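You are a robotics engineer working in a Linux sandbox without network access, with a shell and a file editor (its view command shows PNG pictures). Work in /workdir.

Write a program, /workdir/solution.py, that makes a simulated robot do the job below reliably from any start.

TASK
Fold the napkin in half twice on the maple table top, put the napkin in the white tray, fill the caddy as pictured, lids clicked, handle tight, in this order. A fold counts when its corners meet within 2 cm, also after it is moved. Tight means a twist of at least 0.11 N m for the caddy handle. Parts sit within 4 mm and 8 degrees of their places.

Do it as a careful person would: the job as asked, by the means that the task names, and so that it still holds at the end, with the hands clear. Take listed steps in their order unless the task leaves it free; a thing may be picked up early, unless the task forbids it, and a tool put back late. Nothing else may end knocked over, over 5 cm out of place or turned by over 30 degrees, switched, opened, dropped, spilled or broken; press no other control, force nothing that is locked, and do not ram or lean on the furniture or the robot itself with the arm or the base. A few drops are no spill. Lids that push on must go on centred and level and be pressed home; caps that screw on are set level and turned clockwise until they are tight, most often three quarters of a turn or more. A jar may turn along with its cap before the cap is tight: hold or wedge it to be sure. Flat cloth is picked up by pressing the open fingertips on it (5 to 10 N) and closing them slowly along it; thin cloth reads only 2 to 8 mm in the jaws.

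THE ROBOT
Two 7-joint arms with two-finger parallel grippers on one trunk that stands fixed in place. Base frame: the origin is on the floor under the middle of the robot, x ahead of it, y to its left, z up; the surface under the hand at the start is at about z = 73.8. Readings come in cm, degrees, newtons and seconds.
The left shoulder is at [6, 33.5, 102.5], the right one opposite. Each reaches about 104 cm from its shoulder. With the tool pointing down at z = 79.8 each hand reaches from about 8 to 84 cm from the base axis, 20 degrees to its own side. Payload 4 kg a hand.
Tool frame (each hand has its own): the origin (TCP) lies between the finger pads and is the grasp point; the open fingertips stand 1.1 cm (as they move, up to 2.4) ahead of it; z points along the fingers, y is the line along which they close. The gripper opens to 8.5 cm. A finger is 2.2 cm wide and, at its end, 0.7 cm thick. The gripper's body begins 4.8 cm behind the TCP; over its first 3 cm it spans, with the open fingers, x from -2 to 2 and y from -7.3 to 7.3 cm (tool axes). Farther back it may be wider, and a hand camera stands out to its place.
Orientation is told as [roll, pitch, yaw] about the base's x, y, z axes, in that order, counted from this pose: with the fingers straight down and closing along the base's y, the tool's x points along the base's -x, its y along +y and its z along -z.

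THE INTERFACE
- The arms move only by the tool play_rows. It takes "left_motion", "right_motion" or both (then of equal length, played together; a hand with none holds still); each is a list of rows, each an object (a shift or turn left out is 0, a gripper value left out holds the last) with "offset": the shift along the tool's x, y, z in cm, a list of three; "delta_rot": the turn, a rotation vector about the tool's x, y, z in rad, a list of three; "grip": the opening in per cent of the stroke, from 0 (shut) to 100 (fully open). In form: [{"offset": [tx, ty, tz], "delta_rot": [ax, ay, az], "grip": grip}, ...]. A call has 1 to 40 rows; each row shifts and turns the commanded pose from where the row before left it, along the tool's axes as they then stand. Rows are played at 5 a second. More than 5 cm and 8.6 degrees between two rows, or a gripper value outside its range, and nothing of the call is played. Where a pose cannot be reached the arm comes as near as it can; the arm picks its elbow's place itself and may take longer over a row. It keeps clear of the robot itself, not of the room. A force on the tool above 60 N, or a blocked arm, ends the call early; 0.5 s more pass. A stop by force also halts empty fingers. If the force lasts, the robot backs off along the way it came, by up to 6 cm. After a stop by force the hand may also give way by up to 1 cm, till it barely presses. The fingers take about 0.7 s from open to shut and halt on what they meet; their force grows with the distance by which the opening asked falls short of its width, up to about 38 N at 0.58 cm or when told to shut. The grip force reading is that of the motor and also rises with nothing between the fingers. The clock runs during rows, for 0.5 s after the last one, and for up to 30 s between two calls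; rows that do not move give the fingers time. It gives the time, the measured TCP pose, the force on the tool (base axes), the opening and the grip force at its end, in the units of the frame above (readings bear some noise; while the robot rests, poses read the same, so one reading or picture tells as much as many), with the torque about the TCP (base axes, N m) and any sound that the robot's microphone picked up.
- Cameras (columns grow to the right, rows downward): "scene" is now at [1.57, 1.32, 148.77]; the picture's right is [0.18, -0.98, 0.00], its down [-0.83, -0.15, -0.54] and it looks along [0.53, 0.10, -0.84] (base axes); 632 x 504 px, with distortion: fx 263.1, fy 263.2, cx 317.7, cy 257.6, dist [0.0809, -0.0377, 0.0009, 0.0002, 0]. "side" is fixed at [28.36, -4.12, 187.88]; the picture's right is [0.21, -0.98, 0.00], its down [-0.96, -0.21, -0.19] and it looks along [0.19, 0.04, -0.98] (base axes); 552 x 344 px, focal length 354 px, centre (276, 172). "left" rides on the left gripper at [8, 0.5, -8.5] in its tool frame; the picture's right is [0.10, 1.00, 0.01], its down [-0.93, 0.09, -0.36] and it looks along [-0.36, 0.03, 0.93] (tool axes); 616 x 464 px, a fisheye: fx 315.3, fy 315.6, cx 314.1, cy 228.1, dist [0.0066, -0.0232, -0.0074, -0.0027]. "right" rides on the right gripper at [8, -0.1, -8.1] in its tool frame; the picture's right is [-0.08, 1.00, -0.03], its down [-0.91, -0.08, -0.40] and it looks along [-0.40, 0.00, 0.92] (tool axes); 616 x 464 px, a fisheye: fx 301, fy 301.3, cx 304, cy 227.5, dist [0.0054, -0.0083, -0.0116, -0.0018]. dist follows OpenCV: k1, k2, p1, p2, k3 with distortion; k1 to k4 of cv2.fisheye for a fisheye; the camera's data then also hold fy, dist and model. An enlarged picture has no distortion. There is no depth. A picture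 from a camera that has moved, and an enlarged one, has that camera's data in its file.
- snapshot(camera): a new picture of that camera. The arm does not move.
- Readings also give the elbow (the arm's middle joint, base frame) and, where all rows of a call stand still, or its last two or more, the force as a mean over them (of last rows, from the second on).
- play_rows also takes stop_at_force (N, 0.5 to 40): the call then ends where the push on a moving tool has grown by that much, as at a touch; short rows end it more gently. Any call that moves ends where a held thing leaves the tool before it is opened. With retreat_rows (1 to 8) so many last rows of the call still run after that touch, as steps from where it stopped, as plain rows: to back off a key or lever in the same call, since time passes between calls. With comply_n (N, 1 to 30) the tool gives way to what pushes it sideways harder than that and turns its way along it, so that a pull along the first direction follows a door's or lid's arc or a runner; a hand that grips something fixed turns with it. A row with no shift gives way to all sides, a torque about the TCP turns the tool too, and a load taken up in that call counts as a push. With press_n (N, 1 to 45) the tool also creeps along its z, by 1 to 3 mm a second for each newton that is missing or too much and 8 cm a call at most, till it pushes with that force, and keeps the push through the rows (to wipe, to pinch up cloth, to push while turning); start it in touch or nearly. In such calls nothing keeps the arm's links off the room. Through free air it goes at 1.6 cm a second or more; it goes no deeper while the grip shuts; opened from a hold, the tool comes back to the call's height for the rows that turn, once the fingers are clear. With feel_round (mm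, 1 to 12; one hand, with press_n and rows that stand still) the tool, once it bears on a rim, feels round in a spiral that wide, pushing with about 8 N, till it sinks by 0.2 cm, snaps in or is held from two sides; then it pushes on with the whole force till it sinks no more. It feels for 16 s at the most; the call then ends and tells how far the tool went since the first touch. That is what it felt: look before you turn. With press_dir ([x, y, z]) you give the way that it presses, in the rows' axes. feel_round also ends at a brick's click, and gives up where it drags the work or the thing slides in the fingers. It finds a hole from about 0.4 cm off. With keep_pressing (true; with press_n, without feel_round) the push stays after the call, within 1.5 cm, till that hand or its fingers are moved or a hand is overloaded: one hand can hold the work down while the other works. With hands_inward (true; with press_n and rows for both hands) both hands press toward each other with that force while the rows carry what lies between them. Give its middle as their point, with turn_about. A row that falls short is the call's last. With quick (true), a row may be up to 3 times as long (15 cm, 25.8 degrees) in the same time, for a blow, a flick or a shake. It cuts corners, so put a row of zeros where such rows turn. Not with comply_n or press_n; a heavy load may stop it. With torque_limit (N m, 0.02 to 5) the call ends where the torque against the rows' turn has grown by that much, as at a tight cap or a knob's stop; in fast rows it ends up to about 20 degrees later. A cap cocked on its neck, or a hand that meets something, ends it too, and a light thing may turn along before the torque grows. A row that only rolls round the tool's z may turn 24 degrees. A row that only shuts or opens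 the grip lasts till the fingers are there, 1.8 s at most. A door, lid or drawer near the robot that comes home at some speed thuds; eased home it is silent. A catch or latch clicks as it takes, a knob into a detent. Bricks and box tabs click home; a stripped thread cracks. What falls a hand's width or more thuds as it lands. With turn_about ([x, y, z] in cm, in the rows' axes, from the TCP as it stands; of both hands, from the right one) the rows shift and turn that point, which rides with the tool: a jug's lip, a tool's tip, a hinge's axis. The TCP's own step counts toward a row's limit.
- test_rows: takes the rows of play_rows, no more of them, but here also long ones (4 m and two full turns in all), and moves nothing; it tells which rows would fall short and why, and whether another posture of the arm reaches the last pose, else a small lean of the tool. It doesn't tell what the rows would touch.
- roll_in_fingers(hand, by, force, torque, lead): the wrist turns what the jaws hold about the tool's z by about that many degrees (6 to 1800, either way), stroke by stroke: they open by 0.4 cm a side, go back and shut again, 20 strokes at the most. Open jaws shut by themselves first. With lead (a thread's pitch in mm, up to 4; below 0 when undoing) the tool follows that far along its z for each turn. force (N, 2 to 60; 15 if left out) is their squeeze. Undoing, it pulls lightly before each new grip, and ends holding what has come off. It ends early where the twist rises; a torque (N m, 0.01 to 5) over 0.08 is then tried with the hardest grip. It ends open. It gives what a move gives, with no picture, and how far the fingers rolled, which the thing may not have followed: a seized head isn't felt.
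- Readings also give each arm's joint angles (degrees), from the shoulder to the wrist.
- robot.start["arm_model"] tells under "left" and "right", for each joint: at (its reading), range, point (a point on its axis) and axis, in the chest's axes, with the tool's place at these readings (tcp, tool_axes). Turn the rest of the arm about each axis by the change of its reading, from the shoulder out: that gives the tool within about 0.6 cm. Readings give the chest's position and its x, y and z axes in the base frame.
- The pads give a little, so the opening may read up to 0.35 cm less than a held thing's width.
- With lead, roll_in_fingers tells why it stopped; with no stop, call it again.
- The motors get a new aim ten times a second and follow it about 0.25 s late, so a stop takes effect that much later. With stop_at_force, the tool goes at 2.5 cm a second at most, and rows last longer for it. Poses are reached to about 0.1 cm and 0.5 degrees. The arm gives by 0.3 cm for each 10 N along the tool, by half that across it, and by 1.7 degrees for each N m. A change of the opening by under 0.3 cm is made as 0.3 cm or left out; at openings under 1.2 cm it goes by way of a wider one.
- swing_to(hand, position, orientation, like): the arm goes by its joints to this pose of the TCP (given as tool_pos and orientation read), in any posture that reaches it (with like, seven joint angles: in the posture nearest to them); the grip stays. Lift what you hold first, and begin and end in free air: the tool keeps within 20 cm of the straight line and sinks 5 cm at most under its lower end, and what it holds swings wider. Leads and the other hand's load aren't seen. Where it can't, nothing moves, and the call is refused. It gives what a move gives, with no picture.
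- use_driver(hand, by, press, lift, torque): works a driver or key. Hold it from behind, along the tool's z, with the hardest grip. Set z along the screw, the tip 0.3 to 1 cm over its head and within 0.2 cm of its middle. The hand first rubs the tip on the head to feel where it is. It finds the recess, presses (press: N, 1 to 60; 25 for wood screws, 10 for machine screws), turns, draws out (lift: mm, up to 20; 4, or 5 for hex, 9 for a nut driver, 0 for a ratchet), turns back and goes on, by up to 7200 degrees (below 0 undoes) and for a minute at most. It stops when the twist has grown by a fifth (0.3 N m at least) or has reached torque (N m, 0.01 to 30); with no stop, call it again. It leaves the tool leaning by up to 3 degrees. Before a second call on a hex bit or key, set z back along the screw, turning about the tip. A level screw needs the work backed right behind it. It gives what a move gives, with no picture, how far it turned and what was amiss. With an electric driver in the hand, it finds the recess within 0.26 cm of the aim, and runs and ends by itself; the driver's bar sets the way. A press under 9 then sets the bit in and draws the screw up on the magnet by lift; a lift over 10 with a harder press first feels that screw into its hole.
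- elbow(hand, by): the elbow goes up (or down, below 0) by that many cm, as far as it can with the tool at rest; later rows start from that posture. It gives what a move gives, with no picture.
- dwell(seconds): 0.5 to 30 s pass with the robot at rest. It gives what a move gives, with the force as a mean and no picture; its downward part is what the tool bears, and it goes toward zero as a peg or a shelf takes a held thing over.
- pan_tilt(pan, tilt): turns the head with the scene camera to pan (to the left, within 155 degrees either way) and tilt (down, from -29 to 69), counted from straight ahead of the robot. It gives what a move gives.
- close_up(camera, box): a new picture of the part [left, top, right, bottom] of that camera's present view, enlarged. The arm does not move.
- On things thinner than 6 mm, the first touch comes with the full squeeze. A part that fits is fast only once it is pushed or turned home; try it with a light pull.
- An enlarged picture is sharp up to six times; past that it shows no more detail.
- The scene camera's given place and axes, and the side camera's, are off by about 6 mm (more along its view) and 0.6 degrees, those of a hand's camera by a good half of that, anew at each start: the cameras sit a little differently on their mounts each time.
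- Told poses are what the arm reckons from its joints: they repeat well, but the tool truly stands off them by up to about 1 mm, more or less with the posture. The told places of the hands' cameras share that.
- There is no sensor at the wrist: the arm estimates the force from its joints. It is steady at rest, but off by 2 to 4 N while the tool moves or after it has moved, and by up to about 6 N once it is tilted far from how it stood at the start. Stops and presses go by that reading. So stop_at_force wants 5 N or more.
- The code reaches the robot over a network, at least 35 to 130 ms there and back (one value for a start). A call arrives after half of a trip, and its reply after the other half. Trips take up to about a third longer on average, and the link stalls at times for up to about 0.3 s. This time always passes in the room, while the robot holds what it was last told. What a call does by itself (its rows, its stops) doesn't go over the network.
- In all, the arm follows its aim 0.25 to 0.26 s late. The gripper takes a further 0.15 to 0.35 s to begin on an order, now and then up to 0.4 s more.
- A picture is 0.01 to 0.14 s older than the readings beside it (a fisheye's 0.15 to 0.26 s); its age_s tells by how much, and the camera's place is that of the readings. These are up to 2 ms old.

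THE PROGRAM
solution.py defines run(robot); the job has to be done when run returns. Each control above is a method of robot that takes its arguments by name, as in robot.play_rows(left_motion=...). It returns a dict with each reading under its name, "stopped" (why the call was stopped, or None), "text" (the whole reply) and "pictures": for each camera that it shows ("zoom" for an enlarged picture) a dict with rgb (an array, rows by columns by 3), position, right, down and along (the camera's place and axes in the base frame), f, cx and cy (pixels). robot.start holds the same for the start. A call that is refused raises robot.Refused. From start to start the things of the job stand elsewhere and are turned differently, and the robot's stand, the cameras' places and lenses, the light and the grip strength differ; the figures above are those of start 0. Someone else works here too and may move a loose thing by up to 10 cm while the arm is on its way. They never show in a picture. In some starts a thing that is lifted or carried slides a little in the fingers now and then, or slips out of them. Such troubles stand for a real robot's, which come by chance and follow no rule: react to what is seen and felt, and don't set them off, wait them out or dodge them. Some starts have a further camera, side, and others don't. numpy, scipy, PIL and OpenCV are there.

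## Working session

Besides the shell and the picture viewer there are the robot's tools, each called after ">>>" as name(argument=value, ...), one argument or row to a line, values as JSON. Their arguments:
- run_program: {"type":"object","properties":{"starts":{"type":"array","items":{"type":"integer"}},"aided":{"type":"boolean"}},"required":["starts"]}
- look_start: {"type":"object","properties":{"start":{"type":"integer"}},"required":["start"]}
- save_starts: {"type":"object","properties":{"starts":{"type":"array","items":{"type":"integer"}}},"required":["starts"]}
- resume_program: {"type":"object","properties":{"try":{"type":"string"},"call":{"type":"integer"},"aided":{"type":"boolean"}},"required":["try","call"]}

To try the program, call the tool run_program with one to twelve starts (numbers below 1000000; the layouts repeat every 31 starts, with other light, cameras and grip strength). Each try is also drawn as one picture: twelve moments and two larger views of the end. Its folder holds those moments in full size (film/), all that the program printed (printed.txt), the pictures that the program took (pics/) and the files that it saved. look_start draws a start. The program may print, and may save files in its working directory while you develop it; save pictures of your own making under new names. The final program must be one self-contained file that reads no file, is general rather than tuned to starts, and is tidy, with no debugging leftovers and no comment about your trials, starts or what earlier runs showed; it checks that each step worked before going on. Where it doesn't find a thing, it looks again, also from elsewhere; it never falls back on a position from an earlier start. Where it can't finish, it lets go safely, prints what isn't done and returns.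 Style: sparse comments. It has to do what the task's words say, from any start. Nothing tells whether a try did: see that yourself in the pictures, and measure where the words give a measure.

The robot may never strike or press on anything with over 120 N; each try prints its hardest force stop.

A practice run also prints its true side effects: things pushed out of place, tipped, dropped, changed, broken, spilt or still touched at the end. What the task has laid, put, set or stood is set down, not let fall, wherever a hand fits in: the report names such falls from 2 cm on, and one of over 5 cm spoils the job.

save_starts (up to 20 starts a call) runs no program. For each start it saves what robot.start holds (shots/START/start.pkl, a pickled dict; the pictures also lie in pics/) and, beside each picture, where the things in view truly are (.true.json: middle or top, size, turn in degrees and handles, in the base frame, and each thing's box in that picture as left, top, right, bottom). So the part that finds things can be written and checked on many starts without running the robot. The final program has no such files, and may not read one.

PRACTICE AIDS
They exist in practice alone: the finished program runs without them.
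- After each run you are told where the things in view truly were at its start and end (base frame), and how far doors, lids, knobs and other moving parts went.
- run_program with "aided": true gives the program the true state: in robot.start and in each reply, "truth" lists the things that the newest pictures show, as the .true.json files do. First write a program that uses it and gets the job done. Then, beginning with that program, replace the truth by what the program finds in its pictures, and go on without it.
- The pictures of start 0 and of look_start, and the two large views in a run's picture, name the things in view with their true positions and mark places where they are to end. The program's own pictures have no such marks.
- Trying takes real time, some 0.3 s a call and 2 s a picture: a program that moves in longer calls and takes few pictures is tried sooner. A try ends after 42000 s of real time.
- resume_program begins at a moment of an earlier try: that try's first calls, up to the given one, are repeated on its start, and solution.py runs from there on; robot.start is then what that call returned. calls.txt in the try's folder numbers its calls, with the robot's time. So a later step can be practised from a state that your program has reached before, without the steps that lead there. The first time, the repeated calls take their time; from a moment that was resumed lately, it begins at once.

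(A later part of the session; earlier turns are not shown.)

```bash
cd /workdir && cat src/b_robot.py src/h_cloth.py
```

```text
STROKE = 8.5
UPPER_ARM, FOREARM, WRIST = 42.1, 31.5, 30.95
STRETCH = 72.


class Arm:
    """Readings and kinematics of one arm."""

    def __init__(self, bot, name, model):
        self.bot, self.name = bot, name
        self.side = 1 if name == 'left' else -1
        pivots = np.array(model['point']) + bot.state['chest position']
        self.shoulder = at(pivots[0], pivots[1][2])

    def reading(self, key):
        return np.array(self.bot.state[f'{self.name}_{key}'], float)

    pos = property(lambda self: self.reading('tool_pos'))
    joints = property(lambda self: self.reading('joint angles'))
    force = property(lambda self: self.reading('force'))
    gap = property(lambda self: float(self.reading('finger_gap')))
    tip = property(lambda self: self.pos + self.axes[:, 2] * tip_reach(self.gap))
    other = property(lambda self: self.bot.right if self.side > 0 else self.bot.left)

    @property
    def axes(self):
        return Rotation.from_euler('xyz', self.reading('orientation'), degrees=True).as_matrix() @ TOOL_DOWN

    def stretch(self, pos, R):
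        return norm(pos - WRIST * R[:, 2] - self.shoulder)

    def bearing(self, pos, R=TOOL_DOWN):
        return heading(at(pos, 0) - WRIST * R[:, 2] - self.shoulder)

    def roll_of(self, pos, R):
        """The wrist's roll at a pose, roughly; its stops lie near +-175 degrees."""
        return wrap(yaw_and_lean(R)[0] - self.bearing(pos, R) - self.side * 174)

    def strain(self, pos, axes, yaws):
        """How awkward each of many poses is for the arm."""
        wrists = pos - WRIST * axes[..., 2] - self.shoulder
        stretch = np.linalg.norm(wrists, axis=-1)
        bearing = np.arctan2(wrists[..., 1], wrists[..., 0])
        roll = np.abs(wrap(yaws - np.degrees(bearing) - self.side * 174))
        crook = np.arccos(np.clip((stretch ** 2 + FOREARM ** 2 - UPPER_ARM ** 2) / (2 * stretch * FOREARM), -1, 1))
        slope = np.arcsin(wrists[..., 2] / stretch) - crook
        forearm = np.stack([np.cos(slope) * np.cos(bearing), np.cos(slope) * np.sin(bearing), np.sin(slope)], -1)
        bend = np.degrees(np.arccos(np.clip((forearm * axes[..., 2]).sum(-1), -1, 1)))
        return (5 * np.maximum(0, stretch - 70) + 60 * np.maximum(0, stretch - STRETCH)
                + 6 * np.maximum(0, 32 - stretch) + 60 * np.maximum(0, 26 - stretch)
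                + 2 * np.maximum(0, roll - 130) + 0.03 * roll + 6 * np.maximum(0, bend - 108))

    def within_reach(self, pos, R):
        """The nearest pose on the same level that the arm reaches."""
        wrist = pos - WRIST * R[:, 2] - self.shoulder
        far = norm(wrist[:2])
        return pos - at(unit(wrist[:2]) * max(0., far - np.sqrt(STRETCH ** 2 - wrist[2] ** 2)), 0)

    def path(self, pos, R=None, start=None, speed=4.5, rows=None):
        """Poses on a straight line, the wrist rolling the way round that its stops allow."""
        p0, R0 = start or (self.pos, self.axes)
        pos, R = np.asarray(pos, float), R0 if R is None else R
        (yaw0, lean0), (yaw1, lean1) = yaw_and_lean(R0), yaw_and_lean(R)
        roll0 = self.roll_of(p0, R0)
        if angle_between(R0, self.axes) < 20:
            roll0 += 360 * round((-self.side * self.joints[6] - roll0) / 360)
        swung = wrap(self.bearing(pos, R) - self.bearing(p0, R0))
        sweep = wrap(yaw1 - yaw0)
        roll1 = roll0 + sweep - swung
        if abs(roll1) > 180 and abs(sweep) > 2:
            sweep -= 360 * np.sign(roll1)
        swing = norm(lean1 - lean0)
        least = int(np.ceil(max(1, norm(pos - p0) / speed, np.hypot(abs(sweep) + 0.4 * swing, swing) / 8)))
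        n = max(least, rows or 0)
        return [(p0 + (pos - p0) * s, tool(yaw0 + sweep * s, lean0 + (lean1 - lean0) * s))
                for s in np.arange(1, n + 1) / n]

    def rows(self, poses, gaps=None):
        p0, R0 = self.pos, self.axes
        rows = []
        for i, (p, R) in enumerate(poses):
            rows.append({'offset': (R0.T @ (p - p0)).tolist(), 'delta_rot': rotvec(R0.T @ R).tolist()})
            if gaps is not None:
                rows[-1]['grip'] = float(np.clip(100 * np.broadcast_to(gaps, len(poses))[i] / STROKE, 0, 100))
            p0, R0 = p, R
        return rows

    def play(self, rows, **options):
        return self.bot.play({self: rows}, **options)

    def move(self, pos, R=None, gap=None, speed=4.5, settle=0, **options):
        poses = self.path(pos, R, speed=speed)
        return self.play(self.rows(poses + poses[-1:] * settle, gap), **options)

    def shift(self, by, **options):
        return self.move(self.pos + by, **options)

    def grip(self, gap):
        return self.play([{'grip': float(np.clip(100 * gap / STROKE, 0, 100))}])

    def swing(self, pos, R):
        """Go to a pose by the joints, into the posture with the elbow up."""
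        angles = Rotation.from_matrix(R @ TOOL_DOWN).as_euler('xyz', degrees=True)
        posture = [-self.side * self.bearing(pos, R), 30, 0, 70, 0, 80, -self.side * self.roll_of(pos, R)]
        self.bot.call('swing_to', hand=self.name, position=pos.tolist(), orientation=angles.tolist(), like=posture)


class Bot:
    """The robot's controls with its latest readings."""

    def __init__(self, robot):
        self.robot = robot
        self.state = dict(robot.start)
        self.left, self.right = self.arms = [Arm(self, n, robot.start['arm_model'][n]) for n in ('left', 'right')]
        self.views = {name: View(p) for name, p in robot.start['pictures'].items()}
        self.mounts = {a.name: (a.axes.T @ (self.views[a.name].eye - a.pos), self.views[a.name].axes @ a.axes)
                       for a in self.arms}
        self.errors = {camera: np.zeros(6) for camera in self.views}
        self.whites = {camera: 0j for camera in self.views}
        self.wood = 0j
        self.clicks = 0

    def call(self, control, **arguments):
        reply = getattr(self.robot, control)(**arguments)
        self.state.update(reply)
        self.clicks += bool(re.search(r'heard.*(snap|click)', reply.get('text') or ''))
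        return reply

    def play(self, motions, **options):
        """Play rows of one or both arms; gives why they were stopped, or None."""
        count = max(len(rows) for rows in motions.values())
        for first in range(0, count, 40):
            parts = {f'{arm.name}_motion': (rows + [{}] * (count - len(rows)))[first:first + 40]
                     for arm, rows in motions.items()}
            stopped = self.call('play_rows', **parts, **options)['stopped']
            if stopped:
                return stopped
        return None

    def move_both(self, goals, speed=4.5, gap=None, **options):
        n = max(len(arm.path(*goal, speed=speed)) for arm, goal in goals.items())
        return self.play({arm: arm.rows(arm.path(*goal, rows=n), gap) for arm, goal in goals.items()}, **options)

    def wait(self, seconds):
        self.call('dwell', seconds=seconds)

    def look(self, camera):
        self.views[camera] = View(self.call('snapshot', camera=camera)['pictures'][camera])
        return self.corrected(camera, self.views[camera])

    def corrected(self, camera, view):
        view = view.remounted(self.errors[camera], self.lens(camera).axes)
        view.white, view.wood = self.whites[camera], self.wood
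        return view

    def lens(self, camera):
        """The camera's present geometry as told, without taking a picture."""
        view = copy.copy(self.views[camera])
        if camera in self.mounts:
            arm = getattr(self, camera)
            view.eye, view.axes = arm.pos + arm.axes @ self.mounts[camera][0], self.mounts[camera][1] @ arm.axes.T
        return view

    def enlarge(self, camera, middle, share):
        size = self.views[camera].size
        half = size * share / 2
        middle = np.clip(middle, half, size - half)
        box = [int(round(v)) for v in (*(middle - half), *(middle + half))]
        return self.corrected(camera, View(self.call('close_up', camera=camera, box=box)['pictures']['zoom']))

    def zoom(self, camera, point, radius):
        lens = self.lens(camera)
        offset = np.asarray(point) - lens.eye
        depth = norm(offset) if camera in self.mounts else (offset @ lens.axes[2]) ** 2 / norm(offset)
        share = np.clip(2 * lens.focal[0] * np.arctan(radius / depth) / lens.size[1], 1 / 6, 0.9)
        return self.enlarge(camera, lens.project(point), share)

    def panorama(self):
        whole, share = self.look('scene'), 0.27
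        middles = np.array(list(itertools.product((-1.5, -0.5, 0.5, 1.5), (0.5, -0.5)))) * 0.88 * share * whole.size
        return stitch(whole, [self.enlarge('scene', whole.centre + middle, share) for middle in middles])


NAPKIN, CHECK, HEM = 32., 1.165, 0.855

Corner = collections.namedtuple('Corner', 'xy yaw score plain')
Border = collections.namedtuple('Border', 'xy yaw plainness')


def standard(values):
    values = values - values.mean(-1, keepdims=True)
    return values / (np.linalg.norm(values, axis=-1, keepdims=True) + 1e-9)


class Cloth(Photo):
    """The checked napkin as a picture shows it."""

    def __init__(self, site, view, middle, half):
        self.table = table = site.table
        self.eye = view.eye
        self.view = view  # DEV
        super().__init__(view, middle, half, site.level(0.2), 0.15)
        self.blue = -self.tint.real - self.tint.imag
        open_top = table.in_view(view, self.xy, table.z) & ~self.covered(view, table.z, site.posts(['napkin', 'tray']))
        open_top &= self.rgb.max(2) > 25
        checks = open_top & (self.blue > 0.2) & (hue_gap(self.tint, 'blue') < 35)
        checks = self.reshaped(self.reshaped(checks, cv2.MORPH_OPEN, 0.15), cv2.MORPH_CLOSE, 1.1)
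        near = ndimage.distance_transform_edt(~self.largest(checks)) * self.cell
        bare = ~self.covered(view, table.z, site.posts(['napkin'])) & ~site.in_tray(self.xy, 0.)
        pale = table.woodiness(self.tint) < 0.5
        self.mask = self.largest(self.reshaped(open_top & pale & (near <= 1.9 * bare), cv2.MORPH_OPEN, 0.3))
        self.spots = self.xy[self.mask]
        self.area = len(self.spots) * self.cell ** 2

    def reshaped(self, mask, operation, radius):
        return cv2.morphologyEx(mask.astype(np.uint8), operation, self.disc(radius)) > 0

    @staticmethod
    def largest(mask):
        labels, count = ndimage.label(mask)
        return labels == 1 + np.argmax(np.bincount(labels.ravel(), minlength=2)[1:])

    def covered(self, view, z, posts):
        """The cells that these posts hide."""
        mask = np.zeros((self.n, self.n), np.uint8)
        for *xy, radius, top in posts:
            ends = self.to_cells([xy, view.eye[:2] + (xy - view.eye[:2]) * (view.eye[2] - z) / (view.eye[2] - z - top)])
            cv2.line(mask, *np.round(ends).astype(int).tolist(), 1, int(2 * radius / self.cell) + 2)
        return mask > 0

    def pick(self, raster, places):
        cells = (places - complex(*self.origin)) / self.cell + (0.5 + 0.5j)
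        return raster[cells.imag.astype(int).clip(0, self.n - 1), cells.real.astype(int).clip(0, self.n - 1)]

    def corners(self):
        """The napkin's own corners that lie flat and free. Their edges run along yaw and yaw + 90 degrees."""
        steps = HEM + (np.arange(-2, 9) + 0.5) * CHECK / 3
        patch = np.add.outer(steps, 1j * steps).ravel()
        patch = patch[np.abs(patch) < 4.3]
        around = np.r_[steps - 0.5j, 1j * steps - 0.5]
        first, second = ((-1) ** ((part(patch) - HEM) // CHECK) for part in (np.real, np.imag))
        patterns = standard(np.array([first + second, first - second]))
        share = self.mean(self.mask, 2.5)
        rim = self.reshaped(self.mask, cv2.MORPH_DILATE, 0.7) & (share > 0.14) & (share < 0.33)
        places, yaws = self.xy[rim] @ [1, 1j], np.arange(0, 360, 4)
        scores = np.zeros((self.n, self.n))
        kinds = np.zeros((self.n, self.n), int)
        trials = []
        for spin in np.exp(1j * np.radians(yaws)):
            inner, outer = (np.add.outer(places, offsets * spin) for offsets in (patch, around))
            shape = self.pick(self.mask, inner).mean(1) ** 2 * (1 - self.pick(self.mask, outer).mean(1))
            trials += list(np.abs(patterns @ standard(self.pick(self.blue, inner)).T) * shape)
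        scores[rim], kinds[rim] = np.max(trials, 0), np.argmax(trials, 0)
        return [Corner(xy, yaws[kinds[cell] // 2], score, kinds[cell] % 2 == 0)
                for xy, cell, score in self.peaks(scores, 0.7, 4, 3.)]

    def near_corners(self):
        """The two corners of a whole hem that lies stretched out nearest to the robot, or none."""
        pairs = [(a, b) for a, b in itertools.permutations(self.corners, 2)
                 if a.plain != b.plain and 22 < norm(a.xy - b.xy) < NAPKIN + 1.5
                 and abs(wrap(heading(b.xy - a.xy) - a.yaw)) < 30 and abs(wrap(heading(a.xy - b.xy) - b.yaw - 90)) < 30]
        return min(pairs, key=lambda pair: self.table.local(pair[0].xy + pair[1].xy)[0], default=())

    def footprint(self):
        """The spots that are cloth even if the heap stands up and hides the table behind it."""
        sight = self.spots - self.eye[:2]
        return self.spots[self.read(self.mask, self.spots + 2.2 * sight / (self.eye[2] - self.table.z)) > 0.5]

    def border(self):
        """Points a centimetre apart, anticlockwise round the cloth, and how plainly each lies on a flat, straight hem."""
        line = max(cv2.findContours(self.mask.astype(np.uint8), cv2.RETR_EXTERNAL, cv2.CHAIN_APPROX_NONE)[0], key=len)
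        line = ndimage.gaussian_filter1d(self.to_xy(line[::-1, 0]), 2, axis=0, mode='wrap') @ [1, 1j]
        walked = np.cumsum(np.abs(line - np.roll(line, 1)))
        line = np.interp(np.arange(1, walked[-1]), walked, line)
        chords = np.roll(line, -3) - np.roll(line, 3)
        window = np.add.outer(np.arange(-7.5, 8), 1j * np.arange(1, 9)).ravel() * CHECK / 4
        blue = standard(self.pick(self.blue, line[:, None] + np.outer(chords / np.abs(chords), window)))
        waves = [np.abs(blue @ np.exp(1j * np.pi * part(window) / CHECK)) for part in (np.real, np.imag)]
        plainness = 2 * np.min(waves, 0) / np.sqrt(len(window)) * np.interp(np.abs(chords), [5.5, 5.85], [0, 1])
        return Border(np.c_[line.real, line.imag], np.degrees(np.angle(chords)), plainness)

    def locate(self, corner, goal):
        """Count checks from a corner to a point of the cloth: its place, and how clear the checks were on the way."""
        axes = way(corner.yaw + np.array([0, 90])).T
        steps = np.linspace(-2, 2, 17) * CHECK
        window = np.stack(np.meshgrid(steps, steps), -1).reshape(-1, 2)
        weights = np.outer(np.hanning(17), np.hanning(17)).ravel() / 64
        place = corner.xy + goal @ axes
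        for _ in range(4):
            spots = np.linspace(corner.xy + 2.5 * axes.sum(0), place, 40)[:, None] + window
            blue = self.read(self.blue, spots)
            blue -= (blue @ weights)[:, None]
            blue /= np.sqrt(blue ** 2 @ weights + 1e-6)[:, None]
            carrier = 1j * np.exp(-1j * np.pi * ((spots - corner.xy) @ axes.T - HEM) / CHECK)
            waves = np.einsum('nm,nmk->nk', blue * weights, carrier)
            slip = np.unwrap(np.angle(waves * np.sign(waves[0].real)), axis=0)[-1] * CHECK / np.pi
            place = corner.xy + (goal - slip) @ axes
        return place, np.abs(waves).min() / 0.45

    def box(self):
        """The smallest rectangle round the cloth: middle, the long side's yaw, length and width."""
        middle, sides, yaw = cv2.minAreaRect(self.spots.astype(np.float32))
        return np.array(middle), yaw + 90 * (sides[1] > sides[0]), max(sides), min(sides)

    def posts(self):
        """The heap as upright cylinders, highest in its middle."""
        depth = (ndimage.distance_transform_edt(self.mask) * self.cell)[::8, ::8]
        keep = (depth > 0.5) & ((depth < 2) | (np.indices(depth.shape) % 2 == 0).all(0))
        return [(*xy, min(d, 2.), min(1 + d, 4.5)) for xy, d in zip(self.xy[::8, ::8][keep], depth[keep])]
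```

```bash
cd /workdir && cat src/e_site.py
```

```text
ROUGH_TABLE_HEIGHT = 74.
STAND_FRONT = 17.
HANDLE, UPRIGHT = ('handle', 'wooden'), ('knob', 'wooden')
RADII = {'handle': HANDLE_RADIUS, 'knob': HANDLE_RADIUS, 'shaker': SHAKER_RADIUS, 'lid': LID_RADIUS}
HEIGHTS = {'handle': 2 * HANDLE_RADIUS, 'knob': HANDLE_LENGTH, 'shaker': SHAKER_HEIGHT, 'lid': LID_HEIGHT}
FINDERS = {'shaker': find_shakers, 'lid': find_lids}

Stance = collections.namedtuple('Stance', 'cost pos axes')


def hand_balls(gap):
    """The hand as balls in the tool frame: x, y, z and radius."""
    reach, pad = tip_reach(gap), gap / 2
    finger = [(x, pad + 0.4 + 0.1 * z, reach - z, 0.45) for x in (-0.7, 0.7) for z in (0.45, 1.3, 2.2)]
    finger += [(0, pad + 0.8, reach - 3.4, 1.1), (0, pad + 1.5, reach - 5.2, 1.6), (0, 3.2 + pad / 2, -6.3, 2.)]
    half = np.array(finger + [(0, 1.6, -6.6, 2.)])
    body = [(0, 0, -12, 4.3), (0, 0, -18, 4.8), (0, 0, -24, 4.8), (0, 0, -30, 5.5), (-4.8, 0, -12.5, 2.2)]
    camera = [(8.6, 0, -9.7, 2.2), (6, 0, -12, 1.5), (5.5, 0, -18, 4.2)]
    return np.vstack([half, half * [1, -1, 1, 1], body, camera])


def part_posts(kind, xy, yaw):
    steps = (-3.4, 0, 3.4) if kind == 'handle' else (0,)
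    return [(*(xy + s * way(yaw)), RADII[kind] + 0.3 * bool(s), HEIGHTS[kind]) for s in steps]


def tilted(yaws, tilts):
    """All these yaws with all these leans about the line along which the fingers close."""
    yaws, tilts = (np.ravel(v).astype(float) for v in np.meshgrid(yaws, tilts))
    return yaws, (way(yaws) * tilts).T


class Site:
    """What stands where on the table, and how the hands get about between it."""

    def __init__(self, bot):
        self.bot = bot
        self.ahead = bot.state['head pan, tilt'][0]
        self.table = self.caddy = self.tray = self.cloth = self.scene = self.arm = self.stood_at = None
        self.heap = []
        self.parts = {}
        self.fitted = {}

    def level(self, height):
        return self.table.z + height

    def well(self, colour):
        return self.caddy.xy + spun(WELLS[colour], self.caddy.yaw)

    def in_tray(self, xy, margin):
        return np.abs((xy - self.tray.xy) @ way(self.tray.yaw + np.array([0, 90]))).max(-1) < TRAY_HALF + margin

    def posts(self, skip=()):
        """Everything on the table as upright cylinders: x, y, radius and height."""
        posts = [post for name, part in self.parts.items() if name not in skip
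                 for post in part_posts(name[0], part.xy, part.yaw)]
        posts += [(*(self.caddy.xy if name == HANDLE else self.well(name[1])), RADII[name[0]], top)
                  for name, top in self.fitted.items() if name not in skip]
        if 'caddy' not in skip:
            posts += [(*(self.caddy.xy + spun(offset, self.caddy.yaw)), 1.7, CADDY_HEIGHT)
                      for offset in itertools.product(np.linspace(-5.1, 5.1, 5), repeat=2)]
        if 'tray' not in skip:
            rim = Outline.square(TRAY_HALF - 0.6, 0.3, 14).placed(self.tray.xy, self.tray.yaw)
            posts += [(p.real, p.imag, 0.8, TRAY_HEIGHT) for p in rim.points]
        if 'napkin' not in skip:
            posts += self.heap
        return np.array(posts)

    def room(self, centres, radii, skip=()):
        """The distance from each ball to the nearest thing on the table."""
        heights = centres[..., 2] - self.table.z
        room = np.full(heights.shape, 30.)
        posts = self.posts(skip)
        flat = centres.reshape(-1, 3)[:, :2]
        posts = posts[np.all((posts[:, :2] > flat.min(0) - 10) & (posts[:, :2] < flat.max(0) + 10), axis=1)]
        for x, y, radius, top in posts:
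            aside, above = np.hypot(centres[..., 0] - x, centres[..., 1] - y) - radius, heights - top
            room = np.minimum(room, np.hypot(np.maximum(aside, 0), np.maximum(above, 0))
                              + np.minimum(np.maximum(aside, above), 0))
        for foot, yaw in self.table.boards:
            behind, across = ((centres[..., :2] - foot) @ way(yaw + a) for a in (0, 90))
            beyond = np.array([(BOARD_SLOPE * heights - behind - 0.5) * 0.89, behind - BOARD_FOOT,
                               np.abs(across) - BOARD_HALF - 0.5, heights - BOARD_HEIGHT])
            room = np.minimum(room, np.linalg.norm(np.maximum(beyond, 0), axis=0) + np.minimum(beyond.max(0), 0))
        return room - radii

    def clearance(self, pos, axes, gap, skip=(), load=()):
        """The room that the hand and its load have at each of many poses."""
        balls = np.vstack([hand_balls(gap), *load])
        centres = pos[:, None] + np.einsum('nij,mj->nmi', axes, balls[:, :3])
        in_channel = np.clip(np.minimum(-self.table.local(centres)[..., 0], centres[..., 0] - STAND_FRONT), 0, None)
        over_table = np.hypot(np.maximum(centres[..., 2] - self.table.z, 0), in_channel) - balls[:, 3]
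        over_table = np.where(balls[:, 2] < -4, over_table, 30)
        return np.minimum(self.room(centres, balls[:, 3], skip), over_table).min(1)

    def stances(self, arm, point, depth, yaws, leans, gap, skip=(), best_lean=0.):
        """Poses that have the point this deep along the fingers, each with a cost for strain and lack of room."""
        axes = tool(yaws, leans)
        pos = point - axes[..., 2] * depth
        room = self.clearance(pos, axes, gap, skip)
        cost = (arm.strain(pos, axes, yaws) + 0.6 * np.linalg.norm(leans - best_lean, axis=1)
                + 80 * np.maximum(0, 0.5 - room) + 5 * np.maximum(0, 2 - room))
        return [Stance(*stance) for stance in zip(cost, pos, axes)]

    def stance(self, *arguments, **options):
        return min(self.stances(*arguments, **options), key=lambda stance: stance.cost)

    def route(self, arm, pos, R, gap=None, skip=(), load=()):
        """Poses that lead up, across and down to a pose, no higher than the things between demand."""
        widest = max(arm.gap, gap or 0)
        for z in min(arm.pos[2], pos[2]) + np.arange(0, 42, 1.5):
            first = arm.within_reach(at(arm.pos, max(z, arm.pos[2])), arm.axes)
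            last = arm.within_reach(at(pos, max(z, pos[2])), R)
            across = arm.path(last, R, start=(first, arm.axes), speed=1.5)
            room = self.clearance(*map(np.array, zip(*across)), widest, skip, load)
            if room.min() > 1:
                break
        poses = arm.path(first) if norm(first - arm.pos) > 0.1 else []
        poses += poses[-1:] + arm.path(last, R, start=(first, arm.axes), speed=3.5 if len(load) else 4.5)
        return poses + (poses[-1:] + arm.path(pos, R, start=poses[-1]) if norm(last - pos) > 0.1 else [])

    def travel(self, arm, pos, R, gap=None, skip=(), load=()):
        for _ in range(2):
            poses = self.route(arm, pos, R, gap, skip, load)
            stopped = arm.play(arm.rows(poses + poses[-1:] * 2, gap))
            if stopped and len(load):
                raise Trouble(stopped)
            if norm(arm.pos - pos) < 0.8 and angle_between(arm.axes, R) < 2.5:
                return
            blocked = norm(arm.force) > 9
            self.unwind(arm, pos, R)
            if blocked:
                break
        raise Trouble(f'the {arm.name} hand does not reach its place')

    def unwind(self, arm, pos, R):
        """Take up a fresh posture high above a pose."""
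        arm.move(arm.within_reach(at(arm.pos, max(arm.pos[2], self.level(30))), arm.axes))
        try:
            arm.swing(arm.within_reach(at(pos, max(pos[2], self.level(34))), R), R)
        except self.bot.robot.Refused:
            pass

    def parking(self, arm):
        bearing = arm.side * 38 + self.ahead * (1.5 if arm.side * self.ahead > 0 else 0.5)
        return at(arm.shoulder[:2] + 35 * way(bearing), ROUGH_TABLE_HEIGHT + 33), tool(bearing + 180)

    def park(self, *arms):
        """Take the hands out of the head camera's view."""
        motions = {}
        for arm in arms or self.bot.arms:
            pos, R = self.parking(arm)
            if norm(arm.pos - pos) > 2:
                motions[arm] = arm.rows(self.route(arm, pos, R) if self.tray else arm.path(pos, R))
        if motions:
            self.bot.play(motions)

    def explore(self):
        """Find the table, the caddy and the tray, turning the head where they are not in view."""
        straight = self.ahead
        for pan in (0, -30, 30, -60, 60):
            self.ahead = straight + pan
            self.park()
            self.bot.call('pan_tilt', pan=self.ahead, tilt=53)
            self.scene = view = self.bot.panorama()
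            self.bot.whites['scene'] = view.white = white_of(view.rgb)
            self.table = Table(view, ROUGH_TABLE_HEIGHT)
            self.bot.wood = view.wood = self.table.wood
            if self.take_stock():
                self.arm = min(self.bot.arms, key=lambda arm: norm(self.caddy.xy - arm.shoulder[:2]) + 8 * arm.side)
                return
        raise Trouble('the caddy and the tray are not to be seen')

    def survey(self):
        self.park()
        self.scene = self.bot.panorama()
        self.take_stock()

    def take_stock(self):
        view, table = self.scene, self.table
        caddy = find_caddy(view, table.spot(28, 35), 42, self.level(CADDY_HEIGHT), table.in_view) or self.caddy
        tray = find_tray(view, table.spot(28, 70), 48, self.level(TRAY_HEIGHT), table.in_view) or self.tray
        if not (caddy and tray):
            return False
        known = self.parts.get(HANDLE)
        handle = known and find_handle(view, known.xy, 2, self.level(HANDLE_RADIUS), within(known.xy, 2))
        self.caddy, self.tray = caddy, tray
        self.parts = {HANDLE: handle._replace(score=known.score)} if handle and known.score > 0.5 else {}
        self.add_sightings(view, table.spot(28, table.local(caddy.xy)[1] + 10), 42)
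        self.cloth = Cloth(self, view, table.spot(24, table.local(tray.xy)[1] - 18), 44)
        self.heap = self.cloth.posts()
        return True

    def look_at_cloth(self, middle):
        self.cloth = Cloth(self, self.bot.zoom('scene', at(middle, self.table.z), 22), middle, 30)
        self.heap = self.cloth.posts()
        if self.cloth.area < 20:
            raise Trouble('the napkin is not to be seen')

    def add_sightings(self, view, middle, half):
        """Note the parts in a picture that are not yet known."""
        def wanted(*names):
            return not any(name in self.parts or name in self.fitted for name in names)

        for kind, find in FINDERS.items():
            seen = by_colour(find(view, middle, half, self.level(HEIGHTS[kind]), self.unclaimed))
            self.parts.update({(kind, colour): part for colour, part in seen.items() if wanted((kind, colour))})
        if wanted(HANDLE, UPRIGHT):
            seen = {HANDLE: find_handle(view, middle, half, self.level(HANDLE_RADIUS), self.off_tray)}
            if self.stood_at is not None:
                seen[UPRIGHT] = find_upright_handle(view, self.stood_at, 12, self.level(HANDLE_LENGTH))
            name = max(seen, key=lambda name: seen[name].score if seen[name] else 0)
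            if seen[name]:
                self.parts[name] = seen[name]

    def unclaimed(self, view, xy, z):
        """Which places on a level are in view and do not show a thing that is known already."""
        free = self.table.in_view(view, xy, z)
        claims = [(self.caddy.xy, CADDY_HALF, CADDY_HEIGHT), (self.tray.xy, TRAY_HALF, TRAY_HEIGHT)]
        claims += [(part.xy, 1.7, height) for name, part in self.parts.items() if name != HANDLE
                   for height in np.arange(HEIGHTS[name[0]], 0, -1.4)]
        claims += [(self.well(name[1]), 1.7, height) for name, top in self.fitted.items() if name != HANDLE
                   for height in (top, top - 2)]
        for middle, radius, height in claims:
            seen_at = view.eye[:2] + (middle - view.eye[:2]) * (view.eye[2] - z) / (view.eye[2] - self.level(height))
            free &= np.linalg.norm(xy - seen_at, axis=-1) > radius
        return free & (self.table.local(xy)[..., 1] < self.table.local(self.tray.xy)[1] + 5)

    def off_tray(self, view, xy, z):
        """A strip of wood between the tray and the napkin can look like the handle."""
        return self.unclaimed(view, xy, z) & ~self.in_tray(xy, 4.)

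    def bareness(self, spots, radius):
        """The share of bare wood round each spot."""
        photo = Photo(self.scene, self.caddy.xy, 45, self.table.z, 0.25)
        return photo.read(photo.mean(np.abs(photo.tint - self.table.wood) < 0.16, radius), spots)

    def feel_table(self):
        """Find the table's height by touching a bare spot beside the caddy."""
        arm, table = self.arm, self.table
        spots = Plan(self.caddy.xy, 30, 1.5).xy
        bare = self.bareness(spots, 4.5)
        room = np.minimum(self.room(np.dstack([spots, np.full(bare.shape, table.z)]), 0.), table.local(spots).min(2))
        worth = (60 * bare + 3 * np.minimum(room, 7) - 0.1 * np.linalg.norm(spots - table.spot(16, 36), axis=2)
                 - np.maximum(0, np.abs(np.linalg.norm(spots - arm.shoulder[:2], axis=2) - 50) - 16))
        spot = spots[np.unravel_index(worth.argmax(), worth.shape)]
        _, pos, R = self.stance(arm, at(spot, table.z), tip_reach(0), *tilted(range(0, 360, 15), [0]), 0)
        self.travel(arm, pos + 9 * UP, R, 0)
        arm.move(pos + 4 * UP, R)
        if not arm.move(pos - 4 * UP, R, speed=0.4, stop_at_force=6):
            raise Trouble('the table top was not felt')
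        table.z = arm.tip[2]
        arm.shift(5 * UP)

    def landmarks(self, view):
        """Where a picture shows the rings and the round parts."""
        marks = {}
        caddy = find_caddy(view, self.caddy.xy, 12, self.level(CADDY_HEIGHT), within(self.caddy.xy, 3))
        for colour in WELLS if caddy else ():
            marks['ring', colour] = snap(view, RING, caddy.xy + spun(WELLS[colour], caddy.yaw), 0,
                                         self.level(CADDY_HEIGHT), 0.2, turns=False)
        for name, part in self.parts.items():
            top = self.level(HEIGHTS[name[0]])
            if name != HANDLE and view.sees(at(part.xy, top), 40):
                for seen in FINDERS[name[0]](view, part.xy, 6, top, within(part.xy, 2.5))[:1]:
                    marks[name] = seen[:3]
        return {name: view.project(at(xy, self.level(HEIGHTS.get(name[0], CADDY_HEIGHT))))
                for name, (xy, _, share) in marks.items() if share > 0.7}

    def calibrate(self):
        """Look at the caddy from several sides and find how the cameras truly sit on their mounts."""
        arm, bot = self.arm, self.bot
        crowd = np.mean([self.caddy.xy] + [part.xy for part in self.parts.values()], axis=0)
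        shots = [(0, self.scene, self.landmarks(self.scene))]
        for roll, height, share in ((-100, 20, 0.6), (-40, 11, 0.), (20, 22, 1.), (100, 13, 0.2)):
            point = at(self.caddy.xy + share * (crowd - self.caddy.xy), self.level(height))
            outward = arm.bearing(point)
            yaws, tilts = np.meshgrid(outward + 180 + roll + np.array([-15, 0, 15]), np.arange(0, 31, 5))
            _, pos, R = self.stance(arm, point, 0, yaws.ravel(), np.outer(tilts, way(outward)), STROKE)
            self.travel(arm, pos, R, STROKE)
            view = bot.look(arm.name)
            if len(shots) == 1:
                bot.whites[arm.name] = view.white = self.cast_of(view)
            shots.append((1, view, self.landmarks(view)))
        errors = adjust_mounts(shots, self.caddy, self.parts, self.table.z)
        bot.errors['scene'], bot.errors[arm.name] = errors
        self.scene = self.scene.remounted(errors[0], self.scene.axes)
        self.table = Table(self.scene, self.table.z)
        self.take_stock()

    def cast_of(self, view):
        """A camera's colour cast, from how it shows the bare wood."""
        photo = Photo(self.scene, view.eye, 14, self.table.z, 0.5)
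        rgb = view.sample(photo.points(self.table.z))
        shades = tint(rgb[(np.abs(photo.tint - self.table.wood) < 0.1) & (rgb.max(2) < 250) & (rgb.max(2) > 70)])
        return np.median(shades.real) + 1j * np.median(shades.imag) - self.table.wood if len(shades) else 0j


def within(middle, radius):
    return lambda view, xy, z: np.linalg.norm(xy - middle[:2], axis=-1) < radius


def adjust_mounts(shots, caddy, parts, table):
    """The mounting errors of the head's and the hand's camera that make all pictures agree."""
    names = [name for name in parts if name != HANDLE]

    def misses(guess):
        places = {('ring', colour): at(guess[12:14] + spun(well, guess[14]), table + CADDY_HEIGHT)
                  for colour, well in WELLS.items()}
        places.update({name: at(xy, table + HEIGHTS[name[0]]) for name, xy in zip(names, guess[15:].reshape(-1, 2))})
        result = [guess[:12] / np.repeat([0.7, 0.6, 0.4, 0.35], 3)]
        for camera, view, marks in shots:
            view = view.remounted(guess[6 * camera:6 * camera + 6], view.axes)
            result += [(view.project(places[name]) - pixel) / 0.6 for name, pixel in marks.items()]
        return np.concatenate(result)

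    guess = np.concatenate([np.zeros(12), caddy.xy, [caddy.yaw]] + [parts[name].xy for name in names])
    for loss in ('soft_l1', 'cauchy'):
        guess = optimize.least_squares(misses, guess, loss=loss, f_scale=2.5).x
    log('calib', guess[:12], 'rms', np.sqrt(np.mean(misses(guess)[12:] ** 2)) * 0.6, [len(s[2]) for s in shots])  # DEV
    return guess[:6], guess[6:12]
```

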